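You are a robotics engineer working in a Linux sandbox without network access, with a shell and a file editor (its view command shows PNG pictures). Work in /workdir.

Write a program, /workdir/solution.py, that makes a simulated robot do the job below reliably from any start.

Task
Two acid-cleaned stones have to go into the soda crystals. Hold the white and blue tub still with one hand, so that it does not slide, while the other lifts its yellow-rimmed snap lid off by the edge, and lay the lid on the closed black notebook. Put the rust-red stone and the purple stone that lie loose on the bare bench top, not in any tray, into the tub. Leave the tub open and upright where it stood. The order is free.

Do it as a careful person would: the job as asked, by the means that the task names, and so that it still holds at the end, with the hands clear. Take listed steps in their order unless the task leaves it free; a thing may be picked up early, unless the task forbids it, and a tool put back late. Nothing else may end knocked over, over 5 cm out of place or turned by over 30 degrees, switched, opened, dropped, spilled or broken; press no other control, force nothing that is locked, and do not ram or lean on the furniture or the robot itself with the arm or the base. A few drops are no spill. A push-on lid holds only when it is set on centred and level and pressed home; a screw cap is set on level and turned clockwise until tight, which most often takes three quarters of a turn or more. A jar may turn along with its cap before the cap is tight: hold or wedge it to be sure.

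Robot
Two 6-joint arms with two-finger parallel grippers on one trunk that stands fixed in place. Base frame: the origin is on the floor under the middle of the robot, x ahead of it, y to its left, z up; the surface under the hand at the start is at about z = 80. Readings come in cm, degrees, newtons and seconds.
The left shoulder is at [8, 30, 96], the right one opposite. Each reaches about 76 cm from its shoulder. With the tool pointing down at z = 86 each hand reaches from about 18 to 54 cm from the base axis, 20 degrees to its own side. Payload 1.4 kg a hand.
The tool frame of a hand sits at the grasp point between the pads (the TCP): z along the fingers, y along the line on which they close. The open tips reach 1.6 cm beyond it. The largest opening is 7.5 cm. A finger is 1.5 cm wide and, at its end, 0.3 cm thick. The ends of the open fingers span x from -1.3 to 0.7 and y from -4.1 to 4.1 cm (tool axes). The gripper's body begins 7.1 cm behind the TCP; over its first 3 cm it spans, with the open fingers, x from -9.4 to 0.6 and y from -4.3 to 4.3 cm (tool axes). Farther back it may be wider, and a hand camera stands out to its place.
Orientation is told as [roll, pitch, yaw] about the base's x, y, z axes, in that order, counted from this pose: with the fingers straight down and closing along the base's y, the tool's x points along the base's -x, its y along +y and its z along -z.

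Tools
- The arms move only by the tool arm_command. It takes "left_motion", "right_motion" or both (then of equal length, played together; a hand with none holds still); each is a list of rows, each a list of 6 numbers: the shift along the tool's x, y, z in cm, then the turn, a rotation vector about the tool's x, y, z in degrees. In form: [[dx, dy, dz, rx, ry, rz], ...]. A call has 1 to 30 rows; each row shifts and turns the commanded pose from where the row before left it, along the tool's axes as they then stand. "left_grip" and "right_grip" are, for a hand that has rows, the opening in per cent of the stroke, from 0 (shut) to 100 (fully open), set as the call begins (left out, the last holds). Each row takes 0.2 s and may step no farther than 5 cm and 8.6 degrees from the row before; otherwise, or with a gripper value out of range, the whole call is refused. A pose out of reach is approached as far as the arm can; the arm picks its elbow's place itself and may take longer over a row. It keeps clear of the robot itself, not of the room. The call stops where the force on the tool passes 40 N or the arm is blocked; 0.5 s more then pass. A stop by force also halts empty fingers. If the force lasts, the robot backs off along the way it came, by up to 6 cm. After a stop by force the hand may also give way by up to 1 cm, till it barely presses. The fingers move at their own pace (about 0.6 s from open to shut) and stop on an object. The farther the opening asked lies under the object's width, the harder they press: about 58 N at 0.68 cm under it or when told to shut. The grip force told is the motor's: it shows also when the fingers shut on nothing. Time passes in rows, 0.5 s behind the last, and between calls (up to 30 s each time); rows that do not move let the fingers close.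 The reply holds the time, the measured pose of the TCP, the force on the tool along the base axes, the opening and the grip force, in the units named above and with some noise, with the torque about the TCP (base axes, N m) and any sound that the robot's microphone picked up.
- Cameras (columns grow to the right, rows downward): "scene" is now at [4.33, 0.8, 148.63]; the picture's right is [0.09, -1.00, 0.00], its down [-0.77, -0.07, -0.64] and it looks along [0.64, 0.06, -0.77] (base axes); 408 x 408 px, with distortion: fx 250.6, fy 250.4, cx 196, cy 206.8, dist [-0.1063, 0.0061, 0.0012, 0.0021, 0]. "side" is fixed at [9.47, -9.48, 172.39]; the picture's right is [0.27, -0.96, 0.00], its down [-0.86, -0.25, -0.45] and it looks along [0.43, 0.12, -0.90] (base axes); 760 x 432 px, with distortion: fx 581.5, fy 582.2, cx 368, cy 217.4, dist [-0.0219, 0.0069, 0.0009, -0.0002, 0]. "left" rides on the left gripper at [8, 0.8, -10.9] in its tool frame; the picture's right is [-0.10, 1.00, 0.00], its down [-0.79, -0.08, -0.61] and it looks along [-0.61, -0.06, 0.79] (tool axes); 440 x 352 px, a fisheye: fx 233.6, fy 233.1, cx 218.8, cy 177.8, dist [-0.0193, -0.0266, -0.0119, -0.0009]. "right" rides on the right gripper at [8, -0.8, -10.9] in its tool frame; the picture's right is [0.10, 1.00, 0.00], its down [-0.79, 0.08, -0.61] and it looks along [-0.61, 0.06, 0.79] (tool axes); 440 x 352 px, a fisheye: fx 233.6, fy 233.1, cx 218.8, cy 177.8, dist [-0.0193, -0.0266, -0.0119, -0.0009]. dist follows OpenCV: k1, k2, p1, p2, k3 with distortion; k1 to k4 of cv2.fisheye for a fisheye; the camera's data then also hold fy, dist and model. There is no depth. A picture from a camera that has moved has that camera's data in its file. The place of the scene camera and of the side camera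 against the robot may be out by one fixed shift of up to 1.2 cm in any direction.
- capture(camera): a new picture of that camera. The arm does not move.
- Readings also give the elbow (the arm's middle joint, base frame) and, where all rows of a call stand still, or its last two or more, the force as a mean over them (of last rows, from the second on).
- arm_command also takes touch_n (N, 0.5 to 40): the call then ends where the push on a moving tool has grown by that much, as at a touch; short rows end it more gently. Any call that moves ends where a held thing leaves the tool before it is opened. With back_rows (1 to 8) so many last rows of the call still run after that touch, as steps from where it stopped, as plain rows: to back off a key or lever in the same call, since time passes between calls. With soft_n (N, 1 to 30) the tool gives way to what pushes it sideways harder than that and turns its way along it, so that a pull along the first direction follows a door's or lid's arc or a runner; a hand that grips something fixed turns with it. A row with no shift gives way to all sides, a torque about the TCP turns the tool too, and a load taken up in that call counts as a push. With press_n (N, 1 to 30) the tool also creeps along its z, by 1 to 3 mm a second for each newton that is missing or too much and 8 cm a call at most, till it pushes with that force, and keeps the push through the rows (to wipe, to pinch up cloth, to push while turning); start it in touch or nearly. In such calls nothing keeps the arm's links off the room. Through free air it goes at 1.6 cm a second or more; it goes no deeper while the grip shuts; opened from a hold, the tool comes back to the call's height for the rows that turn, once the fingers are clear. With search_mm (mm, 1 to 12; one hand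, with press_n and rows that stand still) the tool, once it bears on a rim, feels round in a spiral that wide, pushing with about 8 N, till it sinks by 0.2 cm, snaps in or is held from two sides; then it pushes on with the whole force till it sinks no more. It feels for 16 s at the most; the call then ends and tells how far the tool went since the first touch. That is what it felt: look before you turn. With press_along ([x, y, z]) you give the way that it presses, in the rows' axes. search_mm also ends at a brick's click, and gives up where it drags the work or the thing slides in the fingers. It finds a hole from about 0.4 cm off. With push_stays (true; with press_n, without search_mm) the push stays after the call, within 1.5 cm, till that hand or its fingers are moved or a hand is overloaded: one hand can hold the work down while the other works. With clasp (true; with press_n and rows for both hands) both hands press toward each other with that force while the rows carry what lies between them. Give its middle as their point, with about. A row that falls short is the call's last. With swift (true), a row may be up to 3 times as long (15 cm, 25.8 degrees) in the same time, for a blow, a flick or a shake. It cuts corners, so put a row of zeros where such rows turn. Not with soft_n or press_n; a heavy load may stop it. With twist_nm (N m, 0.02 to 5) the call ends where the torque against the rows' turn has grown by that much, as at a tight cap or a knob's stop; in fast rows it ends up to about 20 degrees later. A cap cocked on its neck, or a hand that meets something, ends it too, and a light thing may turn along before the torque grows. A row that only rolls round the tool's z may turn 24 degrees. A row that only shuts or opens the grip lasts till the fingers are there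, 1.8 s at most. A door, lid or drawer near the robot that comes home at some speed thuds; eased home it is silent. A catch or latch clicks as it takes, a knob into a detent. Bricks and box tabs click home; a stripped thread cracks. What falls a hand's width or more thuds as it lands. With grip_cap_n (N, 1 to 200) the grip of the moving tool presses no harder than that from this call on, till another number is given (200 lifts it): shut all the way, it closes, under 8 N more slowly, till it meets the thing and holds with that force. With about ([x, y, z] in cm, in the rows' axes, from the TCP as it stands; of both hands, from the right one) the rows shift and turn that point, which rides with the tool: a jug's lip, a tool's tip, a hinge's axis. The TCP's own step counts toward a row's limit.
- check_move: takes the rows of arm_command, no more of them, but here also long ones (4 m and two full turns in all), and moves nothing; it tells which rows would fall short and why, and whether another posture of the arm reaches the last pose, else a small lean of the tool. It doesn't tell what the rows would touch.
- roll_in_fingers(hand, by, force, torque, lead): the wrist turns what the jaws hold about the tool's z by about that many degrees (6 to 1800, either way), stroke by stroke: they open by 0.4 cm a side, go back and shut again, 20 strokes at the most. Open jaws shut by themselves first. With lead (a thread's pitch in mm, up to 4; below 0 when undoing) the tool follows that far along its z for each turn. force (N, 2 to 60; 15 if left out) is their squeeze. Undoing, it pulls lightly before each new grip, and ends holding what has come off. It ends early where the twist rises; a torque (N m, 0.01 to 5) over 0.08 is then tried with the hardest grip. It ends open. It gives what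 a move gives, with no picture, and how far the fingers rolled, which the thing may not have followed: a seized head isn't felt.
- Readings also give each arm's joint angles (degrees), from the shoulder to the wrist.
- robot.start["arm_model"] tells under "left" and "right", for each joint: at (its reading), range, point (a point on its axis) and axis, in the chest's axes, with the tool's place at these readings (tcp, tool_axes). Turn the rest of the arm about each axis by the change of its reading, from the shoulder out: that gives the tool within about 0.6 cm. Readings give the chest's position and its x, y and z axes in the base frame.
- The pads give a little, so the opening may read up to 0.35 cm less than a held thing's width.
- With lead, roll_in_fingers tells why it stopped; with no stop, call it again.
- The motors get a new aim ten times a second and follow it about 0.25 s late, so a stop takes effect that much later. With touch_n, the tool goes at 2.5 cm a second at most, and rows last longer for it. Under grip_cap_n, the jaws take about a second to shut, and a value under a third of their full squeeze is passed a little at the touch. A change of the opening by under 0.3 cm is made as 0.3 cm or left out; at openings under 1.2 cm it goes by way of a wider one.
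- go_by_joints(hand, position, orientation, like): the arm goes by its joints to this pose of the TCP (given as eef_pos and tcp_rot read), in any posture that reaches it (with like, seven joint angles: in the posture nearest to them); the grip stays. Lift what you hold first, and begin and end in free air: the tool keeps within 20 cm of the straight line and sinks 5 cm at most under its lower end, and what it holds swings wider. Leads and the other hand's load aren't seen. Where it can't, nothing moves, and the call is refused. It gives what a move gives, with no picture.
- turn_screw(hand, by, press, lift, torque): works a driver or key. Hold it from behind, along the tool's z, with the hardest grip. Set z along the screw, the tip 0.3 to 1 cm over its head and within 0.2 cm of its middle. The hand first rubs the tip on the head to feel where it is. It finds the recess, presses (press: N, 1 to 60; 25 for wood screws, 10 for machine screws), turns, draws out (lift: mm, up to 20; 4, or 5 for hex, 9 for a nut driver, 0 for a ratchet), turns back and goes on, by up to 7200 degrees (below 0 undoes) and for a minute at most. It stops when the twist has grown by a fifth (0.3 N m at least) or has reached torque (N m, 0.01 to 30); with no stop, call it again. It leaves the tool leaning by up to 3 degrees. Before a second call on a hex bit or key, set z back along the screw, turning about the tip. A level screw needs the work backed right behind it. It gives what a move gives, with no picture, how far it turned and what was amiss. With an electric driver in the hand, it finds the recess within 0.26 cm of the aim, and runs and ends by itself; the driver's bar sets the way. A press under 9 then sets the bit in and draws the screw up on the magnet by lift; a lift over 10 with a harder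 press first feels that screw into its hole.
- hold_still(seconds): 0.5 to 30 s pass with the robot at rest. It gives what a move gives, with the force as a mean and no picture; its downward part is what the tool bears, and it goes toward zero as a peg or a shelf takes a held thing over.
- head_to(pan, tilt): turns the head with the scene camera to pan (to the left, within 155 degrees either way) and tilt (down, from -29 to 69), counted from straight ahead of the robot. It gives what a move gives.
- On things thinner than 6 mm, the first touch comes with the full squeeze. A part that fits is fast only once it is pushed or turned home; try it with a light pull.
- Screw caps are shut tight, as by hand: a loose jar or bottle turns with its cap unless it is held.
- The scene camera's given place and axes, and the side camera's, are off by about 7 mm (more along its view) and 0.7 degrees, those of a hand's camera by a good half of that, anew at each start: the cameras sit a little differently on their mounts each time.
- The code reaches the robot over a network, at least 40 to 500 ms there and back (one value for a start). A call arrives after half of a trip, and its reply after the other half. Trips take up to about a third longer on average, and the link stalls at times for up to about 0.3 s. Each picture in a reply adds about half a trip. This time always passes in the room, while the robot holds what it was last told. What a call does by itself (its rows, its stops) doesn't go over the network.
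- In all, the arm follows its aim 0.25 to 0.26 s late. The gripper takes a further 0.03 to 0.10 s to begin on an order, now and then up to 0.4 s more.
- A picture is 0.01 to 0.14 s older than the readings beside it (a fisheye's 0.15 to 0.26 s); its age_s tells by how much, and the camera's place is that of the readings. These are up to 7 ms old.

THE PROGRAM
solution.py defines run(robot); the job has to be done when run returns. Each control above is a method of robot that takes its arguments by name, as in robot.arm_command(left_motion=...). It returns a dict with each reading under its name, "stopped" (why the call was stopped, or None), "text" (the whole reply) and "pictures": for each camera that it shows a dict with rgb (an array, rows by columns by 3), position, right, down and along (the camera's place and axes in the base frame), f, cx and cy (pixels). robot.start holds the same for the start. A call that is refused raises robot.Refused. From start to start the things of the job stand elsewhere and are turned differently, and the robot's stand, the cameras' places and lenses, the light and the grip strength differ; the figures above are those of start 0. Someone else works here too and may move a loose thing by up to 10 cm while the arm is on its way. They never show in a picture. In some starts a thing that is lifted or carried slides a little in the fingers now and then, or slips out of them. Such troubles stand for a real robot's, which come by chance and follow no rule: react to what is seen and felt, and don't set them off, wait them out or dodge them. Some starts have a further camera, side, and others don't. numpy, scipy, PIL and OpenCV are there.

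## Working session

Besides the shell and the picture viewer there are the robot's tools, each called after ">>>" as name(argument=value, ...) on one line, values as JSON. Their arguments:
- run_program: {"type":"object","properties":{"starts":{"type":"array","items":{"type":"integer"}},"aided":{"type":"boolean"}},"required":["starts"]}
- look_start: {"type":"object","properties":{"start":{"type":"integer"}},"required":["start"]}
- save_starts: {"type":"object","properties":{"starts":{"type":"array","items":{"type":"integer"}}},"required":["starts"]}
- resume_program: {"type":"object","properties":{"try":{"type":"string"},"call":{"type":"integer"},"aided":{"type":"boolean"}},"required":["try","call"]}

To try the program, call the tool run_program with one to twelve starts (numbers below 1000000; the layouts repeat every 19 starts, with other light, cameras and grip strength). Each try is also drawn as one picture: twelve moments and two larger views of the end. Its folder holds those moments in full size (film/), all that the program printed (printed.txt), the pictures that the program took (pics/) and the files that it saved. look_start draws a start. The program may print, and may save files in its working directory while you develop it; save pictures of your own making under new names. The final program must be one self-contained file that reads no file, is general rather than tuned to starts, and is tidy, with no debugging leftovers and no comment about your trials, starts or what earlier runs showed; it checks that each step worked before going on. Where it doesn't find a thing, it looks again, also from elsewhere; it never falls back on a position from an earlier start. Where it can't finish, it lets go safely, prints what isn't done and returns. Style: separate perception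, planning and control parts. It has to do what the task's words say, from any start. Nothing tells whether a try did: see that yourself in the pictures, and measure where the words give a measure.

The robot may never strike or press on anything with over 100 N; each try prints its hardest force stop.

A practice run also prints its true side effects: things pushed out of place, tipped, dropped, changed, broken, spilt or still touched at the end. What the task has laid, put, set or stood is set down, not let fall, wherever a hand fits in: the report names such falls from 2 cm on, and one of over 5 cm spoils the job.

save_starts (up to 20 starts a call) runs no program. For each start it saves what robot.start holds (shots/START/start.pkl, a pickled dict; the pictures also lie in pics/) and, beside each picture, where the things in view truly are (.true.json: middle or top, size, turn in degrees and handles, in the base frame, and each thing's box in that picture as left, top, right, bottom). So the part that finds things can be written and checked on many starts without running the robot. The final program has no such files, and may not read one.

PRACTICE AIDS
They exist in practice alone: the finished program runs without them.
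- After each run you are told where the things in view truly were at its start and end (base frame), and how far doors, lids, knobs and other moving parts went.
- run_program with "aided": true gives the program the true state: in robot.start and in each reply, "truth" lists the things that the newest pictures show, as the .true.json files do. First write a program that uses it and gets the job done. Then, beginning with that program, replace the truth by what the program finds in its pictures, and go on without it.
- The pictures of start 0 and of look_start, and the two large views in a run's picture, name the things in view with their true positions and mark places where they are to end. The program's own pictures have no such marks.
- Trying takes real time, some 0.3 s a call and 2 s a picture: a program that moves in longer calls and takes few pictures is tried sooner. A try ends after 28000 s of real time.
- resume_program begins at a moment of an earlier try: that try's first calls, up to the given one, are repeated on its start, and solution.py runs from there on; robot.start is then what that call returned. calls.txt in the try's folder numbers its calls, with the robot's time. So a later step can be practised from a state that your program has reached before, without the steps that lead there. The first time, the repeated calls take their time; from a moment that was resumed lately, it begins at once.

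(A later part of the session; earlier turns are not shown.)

>>> run_program(starts=[248,249,250,251,252,253,254,255,256,257,258,259], aided=false)

```text
start 248: the program ran to its end; ended at 345 s after 223 calls; force stops 0; side effects: none; picture: runs/071_start248/film.png
truly, at the start (base frame, cm): soda crystals tub middle [63.1, 11.7, 85.4], turned 165.0 degrees; field-found jasper middle [53.4, -0.3, 81.4], turned -44.0 degrees; field-found fluorite middle [66.5, -15.5, 81.4], turned -166.0 degrees; notebook middle [57.0, 40.0, 80.6], turned -90.0 degrees; microfibre cloth middle [58.1, -50.1, 80.3], its own corners [[41.5, -33.1, 80.3], [41.3, -65.5, 80.4], [73.6, -66.3, 80.3], [73.8, -34.0, 80.5]], 100% lying open; lid middle [63.1, 11.7, 90.6], turned 165.0 degrees; nail brush middle [76.0, -36.0, 81.7], turned -80.0 degrees; green stilbite note middle [76.2, 33.4, 80.8], its own corners [[74.0, 36.4, 80.8], [73.9, 30.6, 80.8], [79.1, 31.7, 80.8], [78.8, 35.5, 80.8]], 100% lying open; peach stilbite on basalt middle [76.8, 33.2, 82.0], turned -90.0 degrees; green bismuth note middle [77.4, 27.0, 80.8], its own corners [[75.1, 29.3, 80.9], [74.6, 25.1, 80.8], [79.8, 24.3, 80.8], [79.6, 29.8, 80.8]], 100% lying open; bismuth crystal middle [77.2, 25.6, 81.6], turned -90.0 degrees; red agate geode middle [76.5, 40.5, 81.9], turned -90.0 degrees; big amethyst cluster middle [76.2, 17.7, 82.9], turned -90.0 degrees; narrow geode half middle [77.6, 43.2, 81.7], turned -90.0 degrees; dark blue dyed geode half middle [76.1, 49.9, 81.7], turned -90.0 degrees; alabaster slab middle [80.9, 27.0, 81.4], turned -90.0 degrees
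truly, at the end (base frame, cm): soda crystals tub middle [63.5, 11.2, 85.4], turned 166.0 degrees; field-found jasper middle [65.6, 10.7, 82.7], turned -38.0 degrees; field-found fluorite middle [64.4, 8.0, 83.3], turned -132.0 degrees; lid middle [57.2, 39.6, 81.8], turned -150.0 degrees; notebook middle [56.7, 40.1, 80.6], turned -90.0 degrees; microfibre cloth middle [58.1, -50.1, 80.3], its own corners [[41.5, -33.1, 80.3], [41.3, -65.5, 80.4], [73.6, -66.3, 80.3], [73.8, -34.0, 80.5]], 100% lying open; red agate geode middle [76.5, 40.5, 81.9], turned -90.0 degrees; peach stilbite on basalt middle [76.8, 33.2, 82.0], turned -90.0 degrees; green stilbite note middle [76.2, 33.4, 80.8], its own corners [[74.0, 36.4, 80.8], [73.9, 30.6, 80.8], [79.1, 31.7, 80.8], [78.8, 35.5, 80.8]], 100% lying open; nail brush middle [76.0, -36.0, 81.7], turned -80.0 degrees; narrow geode half middle [77.6, 43.2, 81.7], turned -90.0 degrees; dark blue dyed geode half middle [76.1, 49.9, 81.7], turned -90.0 degrees
Looking again, as the purple stone isn't where it was seen.
Done.

start 249: the program ran to its end; ended at 238 s after 181 calls; force stops 0; side effects: none; picture: runs/071_start249/film.png
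truly, at the start (base frame, cm): soda crystals tub middle [42.9, -0.4, 85.4], turned 160.0 degrees; field-found jasper middle [56.8, -21.0, 81.4], turned -24.0 degrees; field-found fluorite middle [57.6, 2.6, 81.4], turned 76.0 degrees; notebook middle [47.0, 30.0, 80.6], turned -90.0 degrees; red agate geode middle [66.5, 30.5, 81.9], turned -90.0 degrees; green stilbite note middle [66.2, 23.4, 80.8], its own corners [[64.0, 26.4, 80.8], [63.9, 20.6, 80.8], [69.1, 21.7, 80.8], [68.8, 25.5, 80.8]], 100% lying open; dark blue dyed geode half middle [66.1, 39.9, 81.7], turned -90.0 degrees; peach stilbite on basalt middle [66.8, 23.2, 82.0], turned -90.0 degrees; narrow geode half middle [67.6, 33.2, 81.7], turned -90.0 degrees; lid middle [42.9, -0.4, 90.6], turned 160.0 degrees; pink geodes note middle [67.5, 40.3, 80.8], its own corners [[64.6, 42.6, 80.8], [65.4, 37.7, 80.8], [69.7, 37.7, 80.8], [70.5, 42.6, 80.8]], 100% lying open; small bismuth bar middle [65.3, 14.9, 81.2], turned -90.0 degrees; steel pin magnet middle [69.0, -24.0, 81.3], turned -90.0 degrees; nail brush middle [66.0, -46.0, 81.7], turned -80.0 degrees; green bismuth note middle [67.4, 17.0, 80.8], its own corners [[65.1, 19.3, 80.9], [64.6, 15.1, 80.8], [69.8, 14.3, 80.8], [69.6, 19.8, 80.8]], 100% lying open; teal dyed geode half middle [68.7, 42.2, 81.7], turned -90.0 degrees
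truly, at the end (base frame, cm): soda crystals tub middle [43.3, -0.6, 85.4], turned 162.0 degrees; field-found jasper middle [43.8, -0.2, 82.8], turned 12.0 degrees; field-found fluorite middle [41.2, -2.4, 83.1], turned 60.0 degrees; lid middle [47.1, 29.5, 81.8], turned -177.0 degrees; notebook middle [47.0, 30.0, 80.6], turned -90.0 degrees; dark blue dyed geode half middle [66.1, 39.9, 81.7], turned -90.0 degrees; red agate geode middle [66.5, 30.5, 81.9], turned -90.0 degrees; narrow geode half middle [67.6, 33.2, 81.7], turned -90.0 degrees; nail brush middle [66.0, -46.0, 81.7], turned -80.0 degrees; teal dyed geode half middle [68.7, 42.2, 81.7], turned -90.0 degrees; pink geodes note middle [67.5, 40.3, 80.8], its own corners [[64.6, 42.6, 80.8], [65.4, 37.7, 80.8], [69.7, 37.7, 80.8], [70.5, 42.6, 80.8]], 100% lying open; round desert rose middle [65.5, 51.0, 82.7], turned -90.0 degrees; small grey geode half middle [70.4, 36.9, 81.6], turned -90.0 degrees; peach stilbite on basalt middle [66.8, 23.2, 82.0], turned -90.0 degrees; green stilbite note middle [66.2, 23.4, 80.8], its own corners [[64.0, 26.4, 80.8], [63.9, 20.6, 80.8], [69.1, 21.7, 80.8], [68.8, 25.5, 80.8]], 100% lying open; wide pink geode half middle [72.2, 33.1, 82.2], turned -90.0 degrees
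Done.

start 250: the program ran to its end; ended at 230 s after 173 calls; force stops 0; side effects: none; picture: runs/071_start250/film.png
truly, at the start (base frame, cm): soda crystals tub middle [43.7, 14.2, 85.4], turned 67.0 degrees; field-found jasper middle [49.1, -1.0, 81.4], turned 33.0 degrees; field-found fluorite middle [67.0, -2.7, 81.4], turned 14.0 degrees; notebook middle [52.0, 35.0, 80.6], turned -90.0 degrees; lid middle [43.7, 14.2, 90.6], turned 67.0 degrees; microfibre cloth middle [53.1, -55.1, 80.3], its own corners [[36.5, -38.1, 80.3], [36.3, -70.5, 80.4], [68.6, -71.3, 80.3], [68.8, -39.0, 80.5]], 100% lying open; green stilbite note middle [71.2, 28.4, 80.8], its own corners [[69.0, 31.4, 80.8], [68.9, 25.6, 80.8], [74.1, 26.7, 80.8], [73.8, 30.5, 80.8]], 100% lying open; peach stilbite on basalt middle [71.8, 28.2, 82.0], turned -90.0 degrees; red agate geode middle [71.5, 35.5, 81.9], turned -90.0 degrees; nail brush middle [71.0, -41.0, 81.7], turned -80.0 degrees; green bismuth note middle [72.4, 22.0, 80.8], its own corners [[70.1, 24.3, 80.9], [69.6, 20.1, 80.8], [74.8, 19.3, 80.8], [74.6, 24.8, 80.8]], 100% lying open; narrow geode half middle [72.6, 38.2, 81.7], turned -90.0 degrees; bismuth crystal middle [72.2, 20.6, 81.6], turned -90.0 degrees; dark blue dyed geode half middle [71.1, 44.9, 81.7], turned -90.0 degrees; big amethyst cluster middle [71.2, 12.7, 82.9], turned -90.0 degrees; pink geodes note middle [72.5, 45.3, 80.8], its own corners [[69.6, 47.6, 80.8], [70.4, 42.7, 80.8], [74.7, 42.7, 80.8], [75.5, 47.6, 80.8]], 100% lying open
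truly, at the end (base frame, cm): soda crystals tub middle [43.9, 13.9, 85.4], turned 65.0 degrees; field-found jasper middle [44.9, 14.0, 82.8], turned 38.0 degrees; field-found fluorite middle [43.2, 17.0, 83.0], turned 32.0 degrees; lid middle [52.0, 34.5, 81.8], turned 89.0 degrees; notebook middle [51.9, 35.1, 80.6], turned -90.0 degrees; microfibre cloth middle [53.1, -55.1, 80.3], its own corners [[36.5, -38.1, 80.3], [36.3, -70.5, 80.4], [68.6, -71.3, 80.3], [68.8, -39.0, 80.5]], 100% lying open; red agate geode middle [71.5, 35.5, 81.9], turned -90.0 degrees; nail brush middle [71.0, -41.0, 81.7], turned -80.0 degrees; dark blue dyed geode half middle [71.1, 44.9, 81.7], turned -90.0 degrees; narrow geode half middle [72.6, 38.2, 81.7], turned -90.0 degrees; peach stilbite on basalt middle [71.8, 28.2, 82.0], turned -90.0 degrees; green stilbite note middle [71.2, 28.4, 80.8], its own corners [[69.0, 31.4, 80.8], [68.9, 25.6, 80.8], [74.1, 26.7, 80.8], [73.8, 30.5, 80.8]], 100% lying open; pink geodes note middle [72.5, 45.3, 80.8], its own corners [[69.6, 47.6, 80.8], [70.4, 42.7, 80.8], [74.7, 42.7, 80.8], [75.5, 47.6, 80.8]], 100% lying open; teal dyed geode half middle [73.7, 47.2, 81.7], turned -90.0 degrees; small grey geode half middle [75.4, 41.9, 81.6], turned -90.0 degrees; wide pink geode half middle [77.2, 38.1, 82.2], turned -90.0 degrees
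Done.

start 251: the program ran to its end; ended at 299 s after 212 calls; force stops 0; side effects: none; picture: runs/071_start251/film.png
truly, at the start (base frame, cm): soda crystals tub middle [53.0, 16.8, 85.4], turned -8.0 degrees; field-found jasper middle [43.3, -9.4, 81.4], turned 131.0 degrees; field-found fluorite middle [64.4, -7.5, 81.4], turned -88.0 degrees; notebook middle [47.0, 35.0, 80.6], turned -90.0 degrees; lid middle [53.0, 16.8, 90.6], turned -8.0 degrees; microfibre cloth middle [48.1, -55.1, 80.3], its own corners [[31.5, -38.1, 80.3], [31.3, -70.5, 80.4], [63.6, -71.3, 80.3], [63.8, -39.0, 80.5]], 100% lying open; green stilbite note middle [66.2, 28.4, 80.8], its own corners [[64.0, 31.4, 80.8], [63.9, 25.6, 80.8], [69.1, 26.7, 80.8], [68.8, 30.5, 80.8]], 100% lying open; peach stilbite on basalt middle [66.8, 28.2, 82.0], turned -90.0 degrees; red agate geode middle [66.5, 35.5, 81.9], turned -90.0 degrees; nail brush middle [66.0, -41.0, 81.7], turned -80.0 degrees; green bismuth note middle [67.4, 22.0, 80.8], its own corners [[65.1, 24.3, 80.9], [64.6, 20.1, 80.8], [69.8, 19.3, 80.8], [69.6, 24.8, 80.8]], 100% lying open; narrow geode half middle [67.6, 38.2, 81.7], turned -90.0 degrees; bismuth crystal middle [67.2, 20.6, 81.6], turned -90.0 degrees; dark blue dyed geode half middle [66.1, 44.9, 81.7], turned -90.0 degrees; steel pin magnet middle [69.0, -19.0, 81.3], turned -90.0 degrees; big amethyst cluster middle [66.2, 12.7, 82.9], turned -90.0 degrees
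truly, at the end (base frame, cm): soda crystals tub middle [53.2, 16.4, 85.4], turned -10.0 degrees; field-found jasper middle [54.1, 15.6, 82.8], turned 167.0 degrees; field-found fluorite middle [54.7, 18.8, 83.1], turned 3.0 degrees; lid middle [46.7, 34.3, 81.8], turned 20.0 degrees; notebook middle [47.0, 35.0, 80.6], turned -90.0 degrees; nail brush middle [66.0, -41.0, 81.7], turned -80.0 degrees; microfibre cloth middle [48.1, -55.1, 80.3], its own corners [[31.5, -38.1, 80.3], [31.3, -70.5, 80.4], [63.6, -71.3, 80.3], [63.8, -39.0, 80.5]], 100% lying open; red agate geode middle [66.5, 35.5, 81.9], turned -90.0 degrees; narrow geode half middle [67.6, 38.2, 81.7], turned -90.0 degrees; dark blue dyed geode half middle [66.1, 44.9, 81.7], turned -90.0 degrees; peach stilbite on basalt middle [66.8, 28.2, 82.0], turned -90.0 degrees; green stilbite note middle [66.2, 28.4, 80.8], its own corners [[64.0, 31.4, 80.8], [63.9, 25.6, 80.8], [69.1, 26.7, 80.8], [68.8, 30.5, 80.8]], 100% lying open; pink geodes note middle [67.5, 45.3, 80.8], its own corners [[64.6, 47.6, 80.8], [65.4, 42.7, 80.8], [69.7, 42.7, 80.8], [70.5, 47.6, 80.8]], 100% lying open; teal dyed geode half middle [68.7, 47.2, 81.7], turned -90.0 degrees; small grey geode half middle [70.4, 41.9, 81.6], turned -90.0 degrees; wide pink geode half middle [72.2, 38.1, 82.2], turned -90.0 degrees
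Done.

start 252: the program ran to its end; ended at 242 s after 174 calls; force stops 0; side effects: none; picture: runs/071_start252/film.png
truly, at the start (base frame, cm): soda crystals tub middle [50.1, 11.1, 85.4], turned 61.0 degrees; field-found jasper middle [56.7, -3.5, 81.4], turned 47.0 degrees; field-found fluorite middle [64.0, -15.4, 81.4], turned 74.0 degrees; notebook middle [52.0, 35.0, 80.6], turned -90.0 degrees; lid middle [50.1, 11.1, 90.6], turned 61.0 degrees; microfibre cloth middle [53.1, -55.1, 80.3], its own corners [[36.5, -38.1, 80.3], [36.3, -70.5, 80.4], [68.6, -71.3, 80.3], [68.8, -39.0, 80.5]], 100% lying open; green stilbite note middle [71.2, 28.4, 80.8], its own corners [[69.0, 31.4, 80.8], [68.9, 25.6, 80.8], [74.1, 26.7, 80.8], [73.8, 30.5, 80.8]], 100% lying open; peach stilbite on basalt middle [71.8, 28.2, 82.0], turned -90.0 degrees; red agate geode middle [71.5, 35.5, 81.9], turned -90.0 degrees; small bismuth bar middle [70.3, 19.9, 81.2], turned -90.0 degrees; nail brush middle [71.0, -41.0, 81.7], turned -80.0 degrees; green bismuth note middle [72.4, 22.0, 80.8], its own corners [[70.1, 24.3, 80.9], [69.6, 20.1, 80.8], [74.8, 19.3, 80.8], [74.6, 24.8, 80.8]], 100% lying open; narrow geode half middle [72.6, 38.2, 81.7], turned -90.0 degrees; bismuth crystal middle [72.2, 20.6, 81.6], turned -90.0 degrees; dark blue dyed geode half middle [71.1, 44.9, 81.7], turned -90.0 degrees; big amethyst cluster middle [71.2, 12.7, 82.9], turned -90.0 degrees
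truly, at the end (base frame, cm): soda crystals tub middle [50.5, 10.5, 85.4], turned 57.0 degrees; field-found jasper middle [52.1, 9.1, 82.9], turned 28.0 degrees; field-found fluorite middle [51.0, 12.9, 82.9], turned 112.0 degrees; lid middle [51.9, 34.3, 81.8], turned 77.0 degrees; notebook middle [52.0, 35.0, 80.6], turned -90.0 degrees; microfibre cloth middle [53.1, -55.1, 80.3], its own corners [[36.5, -38.1, 80.3], [36.3, -70.5, 80.4], [68.6, -71.3, 80.3], [68.8, -39.0, 80.5]], 100% lying open; nail brush middle [71.0, -41.0, 81.7], turned -80.0 degrees; red agate geode middle [71.5, 35.5, 81.9], turned -90.0 degrees; dark blue dyed geode half middle [71.1, 44.9, 81.7], turned -90.0 degrees; narrow geode half middle [72.6, 38.2, 81.7], turned -90.0 degrees; peach stilbite on basalt middle [71.8, 28.2, 82.0], turned -90.0 degrees; green stilbite note middle [71.2, 28.4, 80.8], its own corners [[69.0, 31.4, 80.8], [68.9, 25.6, 80.8], [74.1, 26.7, 80.8], [73.8, 30.5, 80.8]], 100% lying open; pink geodes note middle [72.5, 45.3, 80.8], its own corners [[69.6, 47.6, 80.8], [70.4, 42.7, 80.8], [74.7, 42.7, 80.8], [75.5, 47.6, 80.8]], 100% lying open; teal dyed geode half middle [73.7, 47.2, 81.7], turned -90.0 degrees; small bismuth bar middle [70.3, 19.9, 81.2], turned -90.0 degrees; small grey geode half middle [75.4, 41.9, 81.6], turned -90.0 degrees
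Done.

start 253: the program ran to its end; ended at 308 s after 219 calls; force stops 0; side effects: none; picture: runs/071_start253/film.png
truly, at the start (base frame, cm): soda crystals tub middle [64.0, 15.7, 85.4], turned 73.0 degrees; field-found jasper middle [58.4, 1.6, 81.4], turned 88.0 degrees; field-found fluorite middle [68.9, -12.8, 81.4], turned 9.0 degrees; notebook middle [57.0, 35.0, 80.6], turned -90.0 degrees; lid middle [64.0, 15.7, 90.6], turned 73.0 degrees; microfibre cloth middle [58.1, -55.1, 80.3], its own corners [[41.5, -38.1, 80.3], [41.3, -70.5, 80.4], [73.6, -71.3, 80.3], [73.8, -39.0, 80.5]], 100% lying open; green stilbite note middle [76.2, 28.4, 80.8], its own corners [[74.0, 31.4, 80.8], [73.9, 25.6, 80.8], [79.1, 26.7, 80.8], [78.8, 30.5, 80.8]], 100% lying open; small bismuth bar middle [75.3, 19.9, 81.2], turned -90.0 degrees; peach stilbite on basalt middle [76.8, 28.2, 82.0], turned -90.0 degrees; red agate geode middle [76.5, 35.5, 81.9], turned -90.0 degrees; nail brush middle [76.0, -41.0, 81.7], turned -80.0 degrees; green bismuth note middle [77.4, 22.0, 80.8], its own corners [[75.1, 24.3, 80.9], [74.6, 20.1, 80.8], [79.8, 19.3, 80.8], [79.6, 24.8, 80.8]], 100% lying open; narrow geode half middle [77.6, 38.2, 81.7], turned -90.0 degrees; bismuth crystal middle [77.2, 20.6, 81.6], turned -90.0 degrees; dark blue dyed geode half middle [76.1, 44.9, 81.7], turned -90.0 degrees; big amethyst cluster middle [76.2, 12.7, 82.9], turned -90.0 degrees
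truly, at the end (base frame, cm): soda crystals tub middle [64.6, 15.7, 85.4], turned 74.0 degrees; field-found jasper middle [65.8, 14.9, 82.5], turned 133.0 degrees; field-found fluorite middle [68.0, 15.7, 83.8], turned 71.0 degrees; lid middle [56.9, 34.3, 81.8], turned 126.0 degrees; notebook middle [56.9, 35.1, 80.6], turned -90.0 degrees; microfibre cloth middle [58.1, -55.1, 80.3], its own corners [[41.5, -38.1, 80.3], [41.3, -70.5, 80.4], [73.6, -71.3, 80.3], [73.8, -39.0, 80.5]], 100% lying open; red agate geode middle [76.5, 35.5, 81.9], turned -90.0 degrees; dark blue dyed geode half middle [76.1, 44.9, 81.7], turned -90.0 degrees; narrow geode half middle [77.6, 38.2, 81.7], turned -90.0 degrees; peach stilbite on basalt middle [76.8, 28.2, 82.0], turned -90.0 degrees; green stilbite note middle [76.2, 28.4, 80.8], its own corners [[74.0, 31.4, 80.8], [73.9, 25.6, 80.8], [79.1, 26.7, 80.8], [78.8, 30.5, 80.8]], 100% lying open; pink geodes note middle [77.5, 45.3, 80.8], its own corners [[74.6, 47.6, 80.8], [75.4, 42.7, 80.8], [79.7, 42.7, 80.8], [80.5, 47.6, 80.8]], 100% lying open; small bismuth bar middle [75.3, 19.9, 81.2], turned -90.0 degrees; teal dyed geode half middle [78.7, 47.2, 81.7], turned -90.0 degrees; nail brush middle [76.0, -41.0, 81.7], turned -80.0 degrees
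Done.

start 254: the program ran to its end; ended at 221 s after 171 calls; force stops 0; side effects: none; picture: runs/071_start254/film.png
truly, at the start (base frame, cm): soda crystals tub middle [39.9, 8.7, 85.4], turned 110.0 degrees; field-found jasper middle [39.1, -8.9, 81.4], turned -33.0 degrees; field-found fluorite middle [46.1, -4.0, 81.4], turned -136.0 degrees; notebook middle [47.0, 40.0, 80.6], turned -90.0 degrees; lid middle [39.9, 8.7, 90.6], turned 110.0 degrees; microfibre cloth middle [48.1, -50.1, 80.3], its own corners [[31.5, -33.1, 80.3], [31.3, -65.5, 80.4], [63.6, -66.3, 80.3], [63.8, -34.0, 80.5]], 100% lying open; small bismuth bar middle [65.3, 24.9, 81.2], turned -90.0 degrees; nail brush middle [66.0, -36.0, 81.7], turned -80.0 degrees; green stilbite note middle [66.2, 33.4, 80.8], its own corners [[64.0, 36.4, 80.8], [63.9, 30.6, 80.8], [69.1, 31.7, 80.8], [68.8, 35.5, 80.8]], 100% lying open; peach stilbite on basalt middle [66.8, 33.2, 82.0], turned -90.0 degrees; green bismuth note middle [67.4, 27.0, 80.8], its own corners [[65.1, 29.3, 80.9], [64.6, 25.1, 80.8], [69.8, 24.3, 80.8], [69.6, 29.8, 80.8]], 100% lying open; bismuth crystal middle [67.2, 25.6, 81.6], turned -90.0 degrees; red agate geode middle [66.5, 40.5, 81.9], turned -90.0 degrees; big amethyst cluster middle [66.2, 17.7, 82.9], turned -90.0 degrees; narrow geode half middle [67.6, 43.2, 81.7], turned -90.0 degrees; alabaster slab middle [70.9, 27.0, 81.4], turned -90.0 degrees
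truly, at the end (base frame, cm): soda crystals tub middle [40.6, 8.6, 85.4], turned 108.0 degrees; field-found jasper middle [41.5, 9.5, 82.9], turned -12.0 degrees; field-found fluorite middle [40.1, 11.9, 83.2], turned -161.0 degrees; lid middle [47.1, 39.5, 81.8], turned 130.0 degrees; notebook middle [47.0, 40.0, 80.6], turned -90.0 degrees; microfibre cloth middle [48.1, -50.1, 80.3], its own corners [[31.5, -33.1, 80.3], [31.3, -65.5, 80.4], [63.6, -66.3, 80.3], [63.8, -34.0, 80.5]], 100% lying open; nail brush middle [66.0, -36.0, 81.7], turned -80.0 degrees; peach stilbite on basalt middle [66.8, 33.2, 82.0], turned -90.0 degrees; red agate geode middle [66.5, 40.5, 81.9], turned -90.0 degrees; green stilbite note middle [66.2, 33.4, 80.8], its own corners [[64.0, 36.4, 80.8], [63.9, 30.6, 80.8], [69.1, 31.7, 80.8], [68.8, 35.5, 80.8]], 100% lying open; narrow geode half middle [67.6, 43.2, 81.7], turned -90.0 degrees; small bismuth bar middle [65.3, 24.9, 81.2], turned -90.0 degrees; dark blue dyed geode half middle [66.1, 49.9, 81.7], turned -90.0 degrees; bismuth crystal middle [67.2, 25.6, 81.6], turned -90.0 degrees; green bismuth note middle [67.4, 27.0, 80.8], its own corners [[65.1, 29.3, 80.9], [64.6, 25.1, 80.8], [69.8, 24.3, 80.8], [69.6, 29.8, 80.8]], 100% lying open; wide pink geode half middle [72.2, 43.1, 82.2], turned -90.0 degrees
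Done.

start 255: the program ran to its end; ended at 259 s after 197 calls; force stops 0; side effects: none; picture: runs/071_start255/film.png
truly, at the start (base frame, cm): soda crystals tub middle [49.1, 3.1, 85.4], turned -16.0 degrees; field-found jasper middle [47.5, -15.0, 81.4], turned 105.0 degrees; field-found fluorite middle [68.7, -11.7, 81.4], turned 174.0 degrees; notebook middle [52.0, 35.0, 80.6], turned -90.0 degrees; lid middle [49.1, 3.1, 90.6], turned -16.0 degrees; microfibre cloth middle [53.1, -55.1, 80.3], its own corners [[36.5, -38.1, 80.3], [36.3, -70.5, 80.4], [68.6, -71.3, 80.3], [68.8, -39.0, 80.5]], 100% lying open; green stilbite note middle [71.2, 28.4, 80.8], its own corners [[69.0, 31.4, 80.8], [68.9, 25.6, 80.8], [74.1, 26.7, 80.8], [73.8, 30.5, 80.8]], 100% lying open; peach stilbite on basalt middle [71.8, 28.2, 82.0], turned -90.0 degrees; small bismuth bar middle [70.3, 19.9, 81.2], turned -90.0 degrees; red agate geode middle [71.5, 35.5, 81.9], turned -90.0 degrees; nail brush middle [71.0, -41.0, 81.7], turned -80.0 degrees; green bismuth note middle [72.4, 22.0, 80.8], its own corners [[70.1, 24.3, 80.9], [69.6, 20.1, 80.8], [74.8, 19.3, 80.8], [74.6, 24.8, 80.8]], 100% lying open; narrow geode half middle [72.6, 38.2, 81.7], turned -90.0 degrees; bismuth crystal middle [72.2, 20.6, 81.6], turned -90.0 degrees; big amethyst cluster middle [71.2, 12.7, 82.9], turned -90.0 degrees; steel pin magnet middle [74.0, -19.0, 81.3], turned -90.0 degrees
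truly, at the end (base frame, cm): soda crystals tub middle [49.7, 3.0, 85.4], turned -13.0 degrees; field-found jasper middle [50.2, 3.2, 82.5], turned 111.0 degrees; field-found fluorite middle [52.5, 4.3, 83.6], turned -124.0 degrees; lid middle [51.6, 34.5, 81.8], turned 8.0 degrees; notebook middle [51.8, 35.1, 80.6], turned -90.0 degrees; microfibre cloth middle [53.1, -55.1, 80.3], its own corners [[36.5, -38.1, 80.3], [36.3, -70.5, 80.4], [68.6, -71.3, 80.3], [68.8, -39.0, 80.5]], 100% lying open; nail brush middle [71.0, -41.0, 81.7], turned -80.0 degrees; red agate geode middle [71.5, 35.5, 81.9], turned -90.0 degrees; narrow geode half middle [72.6, 38.2, 81.7], turned -90.0 degrees; peach stilbite on basalt middle [71.8, 28.2, 82.0], turned -90.0 degrees; green stilbite note middle [71.2, 28.4, 80.8], its own corners [[69.0, 31.4, 80.8], [68.9, 25.6, 80.8], [74.1, 26.7, 80.8], [73.8, 30.5, 80.8]], 100% lying open; teal dyed geode half middle [73.7, 47.2, 81.7], turned -90.0 degrees; small bismuth bar middle [70.3, 19.9, 81.2], turned -90.0 degrees; wide pink geode half middle [77.2, 38.1, 82.2], turned -90.0 degrees; green bismuth note middle [72.4, 22.0, 80.8], its own corners [[70.1, 24.3, 80.9], [69.6, 20.1, 80.8], [74.8, 19.3, 80.8], [74.6, 24.8, 80.8]], 100% lying open; bismuth crystal middle [72.2, 20.6, 81.6], turned -90.0 degrees
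Looking again, as the right arm stopped in row 13 (right hand): the held thing left the tool; the commanded pose is now the measured one.
Looking again, as no stone is found within reach on the bench.
Done.

start 256: the program ran to its end; ended at 237 s after 170 calls; force stops 0; side effects: none; picture: runs/071_start256/film.png
truly, at the start (base frame, cm): soda crystals tub middle [45.1, 21.9, 85.4], turned 98.0 degrees; field-found jasper middle [54.9, 7.0, 81.4], turned 76.0 degrees; field-found fluorite middle [62.6, -11.4, 81.4], turned 26.0 degrees; lid middle [45.1, 21.9, 90.6], turned 98.0 degrees; microfibre cloth middle [53.1, -50.1, 80.3], its own corners [[36.5, -33.1, 80.3], [36.3, -65.5, 80.4], [68.6, -66.3, 80.3], [68.8, -34.0, 80.5]], 100% lying open; notebook middle [52.0, 40.0, 80.6], turned -90.0 degrees; nail brush middle [71.0, -36.0, 81.7], turned -80.0 degrees; steel pin magnet middle [74.0, -14.0, 81.3], turned -90.0 degrees; small bismuth bar middle [70.3, 24.9, 81.2], turned -90.0 degrees; green stilbite note middle [71.2, 33.4, 80.8], its own corners [[69.0, 36.4, 80.8], [68.9, 30.6, 80.8], [74.1, 31.7, 80.8], [73.8, 35.5, 80.8]], 100% lying open; peach stilbite on basalt middle [71.8, 33.2, 82.0], turned -90.0 degrees; green bismuth note middle [72.4, 27.0, 80.8], its own corners [[70.1, 29.3, 80.9], [69.6, 25.1, 80.8], [74.8, 24.3, 80.8], [74.6, 29.8, 80.8]], 100% lying open; bismuth crystal middle [72.2, 25.6, 81.6], turned -90.0 degrees; big amethyst cluster middle [71.2, 17.7, 82.9], turned -90.0 degrees; red agate geode middle [71.5, 40.5, 81.9], turned -90.0 degrees; narrow geode half middle [72.6, 43.2, 81.7], turned -90.0 degrees
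truly, at the end (base frame, cm): soda crystals tub middle [45.3, 21.4, 85.4], turned 97.0 degrees; field-found jasper middle [45.6, 21.3, 82.9], turned 79.0 degrees; field-found fluorite middle [48.0, 19.3, 83.1], turned 52.0 degrees; lid middle [51.5, 39.5, 81.8], turned 120.0 degrees; notebook middle [52.0, 40.0, 80.6], turned -90.0 degrees; microfibre cloth middle [53.1, -50.1, 80.3], its own corners [[36.5, -33.1, 80.3], [36.3, -65.5, 80.4], [68.6, -66.3, 80.3], [68.8, -34.0, 80.5]], 100% lying open; nail brush middle [71.0, -36.0, 81.7], turned -80.0 degrees; peach stilbite on basalt middle [71.8, 33.2, 82.0], turned -90.0 degrees; red agate geode middle [71.5, 40.5, 81.9], turned -90.0 degrees; green stilbite note middle [71.2, 33.4, 80.8], its own corners [[69.0, 36.4, 80.8], [68.9, 30.6, 80.8], [74.1, 31.7, 80.8], [73.8, 35.5, 80.8]], 100% lying open; small bismuth bar middle [70.3, 24.9, 81.2], turned -90.0 degrees; narrow geode half middle [72.6, 43.2, 81.7], turned -90.0 degrees; dark blue dyed geode half middle [71.1, 49.9, 81.7], turned -90.0 degrees; bismuth crystal middle [72.2, 25.6, 81.6], turned -90.0 degrees; green bismuth note middle [72.4, 27.0, 80.8], its own corners [[70.1, 29.3, 80.9], [69.6, 25.1, 80.8], [74.8, 24.3, 80.8], [74.6, 29.8, 80.8]], 100% lying open; big amethyst cluster middle [71.2, 17.7, 82.9], turned -90.0 degrees
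Done.

start 257: the program ran to its end; ended at 292 s after 218 calls; force stops 0; side effects: none; picture: runs/071_start257/film.png
truly, at the start (base frame, cm): soda crystals tub middle [50.5, 13.0, 85.4], turned 133.0 degrees; field-found jasper middle [55.6, -19.7, 81.4], turned -109.0 degrees; field-found fluorite middle [54.9, -7.2, 81.4], turned 121.0 degrees; notebook middle [52.0, 30.0, 80.6], turned -90.0 degrees; lid middle [50.5, 13.0, 90.6], turned 133.0 degrees; red agate geode middle [71.5, 30.5, 81.9], turned -90.0 degrees; microfibre cloth middle [53.1, -60.1, 80.3], its own corners [[36.5, -43.1, 80.3], [36.3, -75.5, 80.4], [68.6, -76.3, 80.3], [68.8, -44.0, 80.5]], 100% lying open; green stilbite note middle [71.2, 23.4, 80.8], its own corners [[69.0, 26.4, 80.8], [68.9, 20.6, 80.8], [74.1, 21.7, 80.8], [73.8, 25.5, 80.8]], 100% lying open; dark blue dyed geode half middle [71.1, 39.9, 81.7], turned -90.0 degrees; peach stilbite on basalt middle [71.8, 23.2, 82.0], turned -90.0 degrees; narrow geode half middle [72.6, 33.2, 81.7], turned -90.0 degrees; pink geodes note middle [72.5, 40.3, 80.8], its own corners [[69.6, 42.6, 80.8], [70.4, 37.7, 80.8], [74.7, 37.7, 80.8], [75.5, 42.6, 80.8]], 100% lying open; nail brush middle [71.0, -46.0, 81.7], turned -80.0 degrees; steel pin magnet middle [74.0, -24.0, 81.3], turned -90.0 degrees; green bismuth note middle [72.4, 17.0, 80.8], its own corners [[70.1, 19.3, 80.9], [69.6, 15.1, 80.8], [74.8, 14.3, 80.8], [74.6, 19.8, 80.8]], 100% lying open; bismuth crystal middle [72.2, 15.6, 81.6], turned -90.0 degrees
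truly, at the end (base frame, cm): soda crystals tub middle [50.7, 12.7, 85.4], turned 132.0 degrees; field-found jasper middle [53.7, 13.3, 83.1], turned -68.0 degrees; field-found fluorite middle [50.8, 12.9, 82.7], turned 138.0 degrees; lid middle [51.6, 29.5, 81.8], turned 156.0 degrees; notebook middle [51.9, 30.1, 80.6], turned -90.0 degrees; nail brush middle [71.0, -46.0, 81.7], turned -80.0 degrees; microfibre cloth middle [53.1, -60.1, 80.3], its own corners [[36.5, -43.1, 80.3], [36.3, -75.5, 80.4], [68.6, -76.3, 80.3], [68.8, -44.0, 80.5]], 100% lying open; dark blue dyed geode half middle [71.1, 39.9, 81.7], turned -90.0 degrees; red agate geode middle [71.5, 30.5, 81.9], turned -90.0 degrees; narrow geode half middle [72.6, 33.2, 81.7], turned -90.0 degrees; round desert rose middle [70.5, 51.0, 82.7], turned -90.0 degrees
Done.

start 258: the program ran to its end; ended at 330 s after 220 calls; force stops 0; side effects: none; picture: runs/071_start258/film.png
truly, at the start (base frame, cm): soda crystals tub middle [43.7, 12.3, 85.4], turned 16.0 degrees; field-found jasper middle [48.4, -4.9, 81.4], turned 146.0 degrees; field-found fluorite middle [61.6, 9.1, 81.4], turned 29.0 degrees; notebook middle [52.0, 40.0, 80.6], turned -90.0 degrees; lid middle [43.7, 12.3, 90.6], turned 16.0 degrees; microfibre cloth middle [53.1, -50.1, 80.3], its own corners [[36.5, -33.1, 80.3], [36.3, -65.5, 80.4], [68.6, -66.3, 80.3], [68.8, -34.0, 80.5]], 100% lying open; nail brush middle [71.0, -36.0, 81.7], turned -80.0 degrees; green stilbite note middle [71.2, 33.4, 80.8], its own corners [[69.0, 36.4, 80.8], [68.9, 30.6, 80.8], [74.1, 31.7, 80.8], [73.8, 35.5, 80.8]], 100% lying open; peach stilbite on basalt middle [71.8, 33.2, 82.0], turned -90.0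 degrees; green bismuth note middle [72.4, 27.0, 80.8], its own corners [[70.1, 29.3, 80.9], [69.6, 25.1, 80.8], [74.8, 24.3, 80.8], [74.6, 29.8, 80.8]], 100% lying open; bismuth crystal middle [72.2, 25.6, 81.6], turned -90.0 degrees; red agate geode middle [71.5, 40.5, 81.9], turned -90.0 degrees; big amethyst cluster middle [71.2, 17.7, 82.9], turned -90.0 degrees; narrow geode half middle [72.6, 43.2, 81.7], turned -90.0 degrees; alabaster slab middle [75.9, 27.0, 81.4], turned -90.0 degrees; dark blue dyed geode half middle [71.1, 49.9, 81.7], turned -90.0 degrees
truly, at the end (base frame, cm): soda crystals tub middle [44.2, 11.4, 85.4], turned 13.0 degrees; field-found jasper middle [44.9, 10.6, 82.9], turned 163.0 degrees; field-found fluorite middle [43.1, 14.2, 82.8], turned 34.0 degrees; lid middle [52.0, 39.5, 81.8], turned 59.0 degrees; notebook middle [51.8, 40.1, 80.6], turned -90.0 degrees; microfibre cloth middle [53.1, -50.1, 80.3], its own corners [[36.5, -33.1, 80.3], [36.3, -65.5, 80.4], [68.6, -66.3, 80.3], [68.8, -34.0, 80.5]], 100% lying open; nail brush middle [71.0, -36.0, 81.7], turned -80.0 degrees; peach stilbite on basalt middle [71.8, 33.2, 82.0], turned -90.0 degrees; red agate geode middle [71.5, 40.5, 81.9], turned -90.0 degrees; green stilbite note middle [71.2, 33.4, 80.8], its own corners [[69.0, 36.4, 80.8], [68.9, 30.6, 80.8], [74.1, 31.7, 80.8], [73.8, 35.5, 80.8]], 100% lying open; narrow geode half middle [72.6, 43.2, 81.7], turned -90.0 degrees; dark blue dyed geode half middle [71.1, 49.9, 81.7], turned -90.0 degrees; bismuth crystal middle [72.2, 25.6, 81.6], turned -90.0 degrees; green bismuth note middle [72.4, 27.0, 80.8], its own corners [[70.1, 29.3, 80.9], [69.6, 25.1, 80.8], [74.8, 24.3, 80.8], [74.6, 29.8, 80.8]],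 100% lying open; big amethyst cluster middle [71.2, 17.7, 82.9], turned -90.0 degrees
Done.

start 259: the program ran to its end; ended at 230 s after 184 calls; force stops 0; side effects: none; picture: runs/071_start259/film.png
truly, at the start (base frame, cm): soda crystals tub middle [44.1, 16.7, 85.4], turned 76.0 degrees; field-found jasper middle [37.5, -9.1, 81.4], turned -104.0 degrees; field-found fluorite middle [52.9, -5.7, 81.4], turned 117.0 degrees; notebook middle [47.0, 35.0, 80.6], turned -90.0 degrees; lid middle [44.1, 16.7, 90.6], turned 76.0 degrees; microfibre cloth middle [48.1, -55.1, 80.3], its own corners [[31.5, -38.1, 80.3], [31.3, -70.5, 80.4], [63.6, -71.3, 80.3], [63.8, -39.0, 80.5]], 100% lying open; green stilbite note middle [66.2, 28.4, 80.8], its own corners [[64.0, 31.4, 80.8], [63.9, 25.6, 80.8], [69.1, 26.7, 80.8], [68.8, 30.5, 80.8]], 100% lying open; peach stilbite on basalt middle [66.8, 28.2, 82.0], turned -90.0 degrees; red agate geode middle [66.5, 35.5, 81.9], turned -90.0 degrees; nail brush middle [66.0, -41.0, 81.7], turned -80.0 degrees; green bismuth note middle [67.4, 22.0, 80.8], its own corners [[65.1, 24.3, 80.9], [64.6, 20.1, 80.8], [69.8, 19.3, 80.8], [69.6, 24.8, 80.8]], 100% lying open; narrow geode half middle [67.6, 38.2, 81.7], turned -90.0 degrees; bismuth crystal middle [67.2, 20.6, 81.6], turned -90.0 degrees; dark blue dyed geode half middle [66.1, 44.9, 81.7], turned -90.0 degrees; steel pin magnet middle [69.0, -19.0, 81.3], turned -90.0 degrees; big amethyst cluster middle [66.2, 12.7, 82.9], turned -90.0 degrees
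truly, at the end (base frame, cm): soda crystals tub middle [44.4, 16.4, 85.4], turned 72.0 degrees; field-found jasper middle [47.3, 15.5, 83.4], turned -95.0 degrees; field-found fluorite middle [44.4, 16.4, 82.8], turned 130.0 degrees; lid middle [46.1, 34.0, 81.8], turned 96.0 degrees; nail brush middle [66.0, -41.0, 81.7], turned -80.0 degrees; notebook middle [46.9, 35.1, 80.6], turned -90.0 degrees; microfibre cloth middle [48.1, -55.1, 80.3], its own corners [[31.5, -38.1, 80.3], [31.3, -70.5, 80.4], [63.6, -71.3, 80.3], [63.8, -39.0, 80.5]], 100% lying open; steel pin magnet middle [69.0, -19.0, 81.3], turned -90.0 degrees; red agate geode middle [66.5, 35.5, 81.9], turned -90.0 degrees; narrow geode half middle [67.6, 38.2, 81.7], turned -90.0 degrees; dark blue dyed geode half middle [66.1, 44.9, 81.7], turned -90.0 degrees; peach stilbite on basalt middle [66.8, 28.2, 82.0], turned -90.0 degrees; green stilbite note middle [66.2, 28.4, 80.8], its own corners [[64.0, 31.4, 80.8], [63.9, 25.6, 80.8], [69.1, 26.7, 80.8], [68.8, 30.5, 80.8]], 100% lying open; pink geodes note middle [67.5, 45.3, 80.8], its own corners [[64.6, 47.6, 80.8], [65.4, 42.7, 80.8], [69.7, 42.7, 80.8], [70.5, 47.6, 80.8]], 100% lying open; teal dyed geode half middle [68.7, 47.2, 81.7], turned -90.0 degrees; small grey geode half middle [70.4, 41.9, 81.6], turned -90.0 degrees
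Done.
```

```bash
cd /workdir && md5sum solution.py dev/final_b.py && wc solution.py && ls runs/071* | head -30
```

```text
45447160087269fa6a35a5011eb86670  solution.py
45447160087269fa6a35a5011eb86670  dev/final_b.py
 1778 10285 85171 solution.py
runs/071_start248:
calls.txt
film
film.png
pics
printed.txt
solution.py

runs/071_start249:
calls.txt
film
film.png
pics
printed.txt
solution.py

runs/071_start250:
calls.txt
film
film.png
pics
printed.txt
solution.py

runs/071_start251:
calls.txt
film
film.png
pics
printed.txt
```

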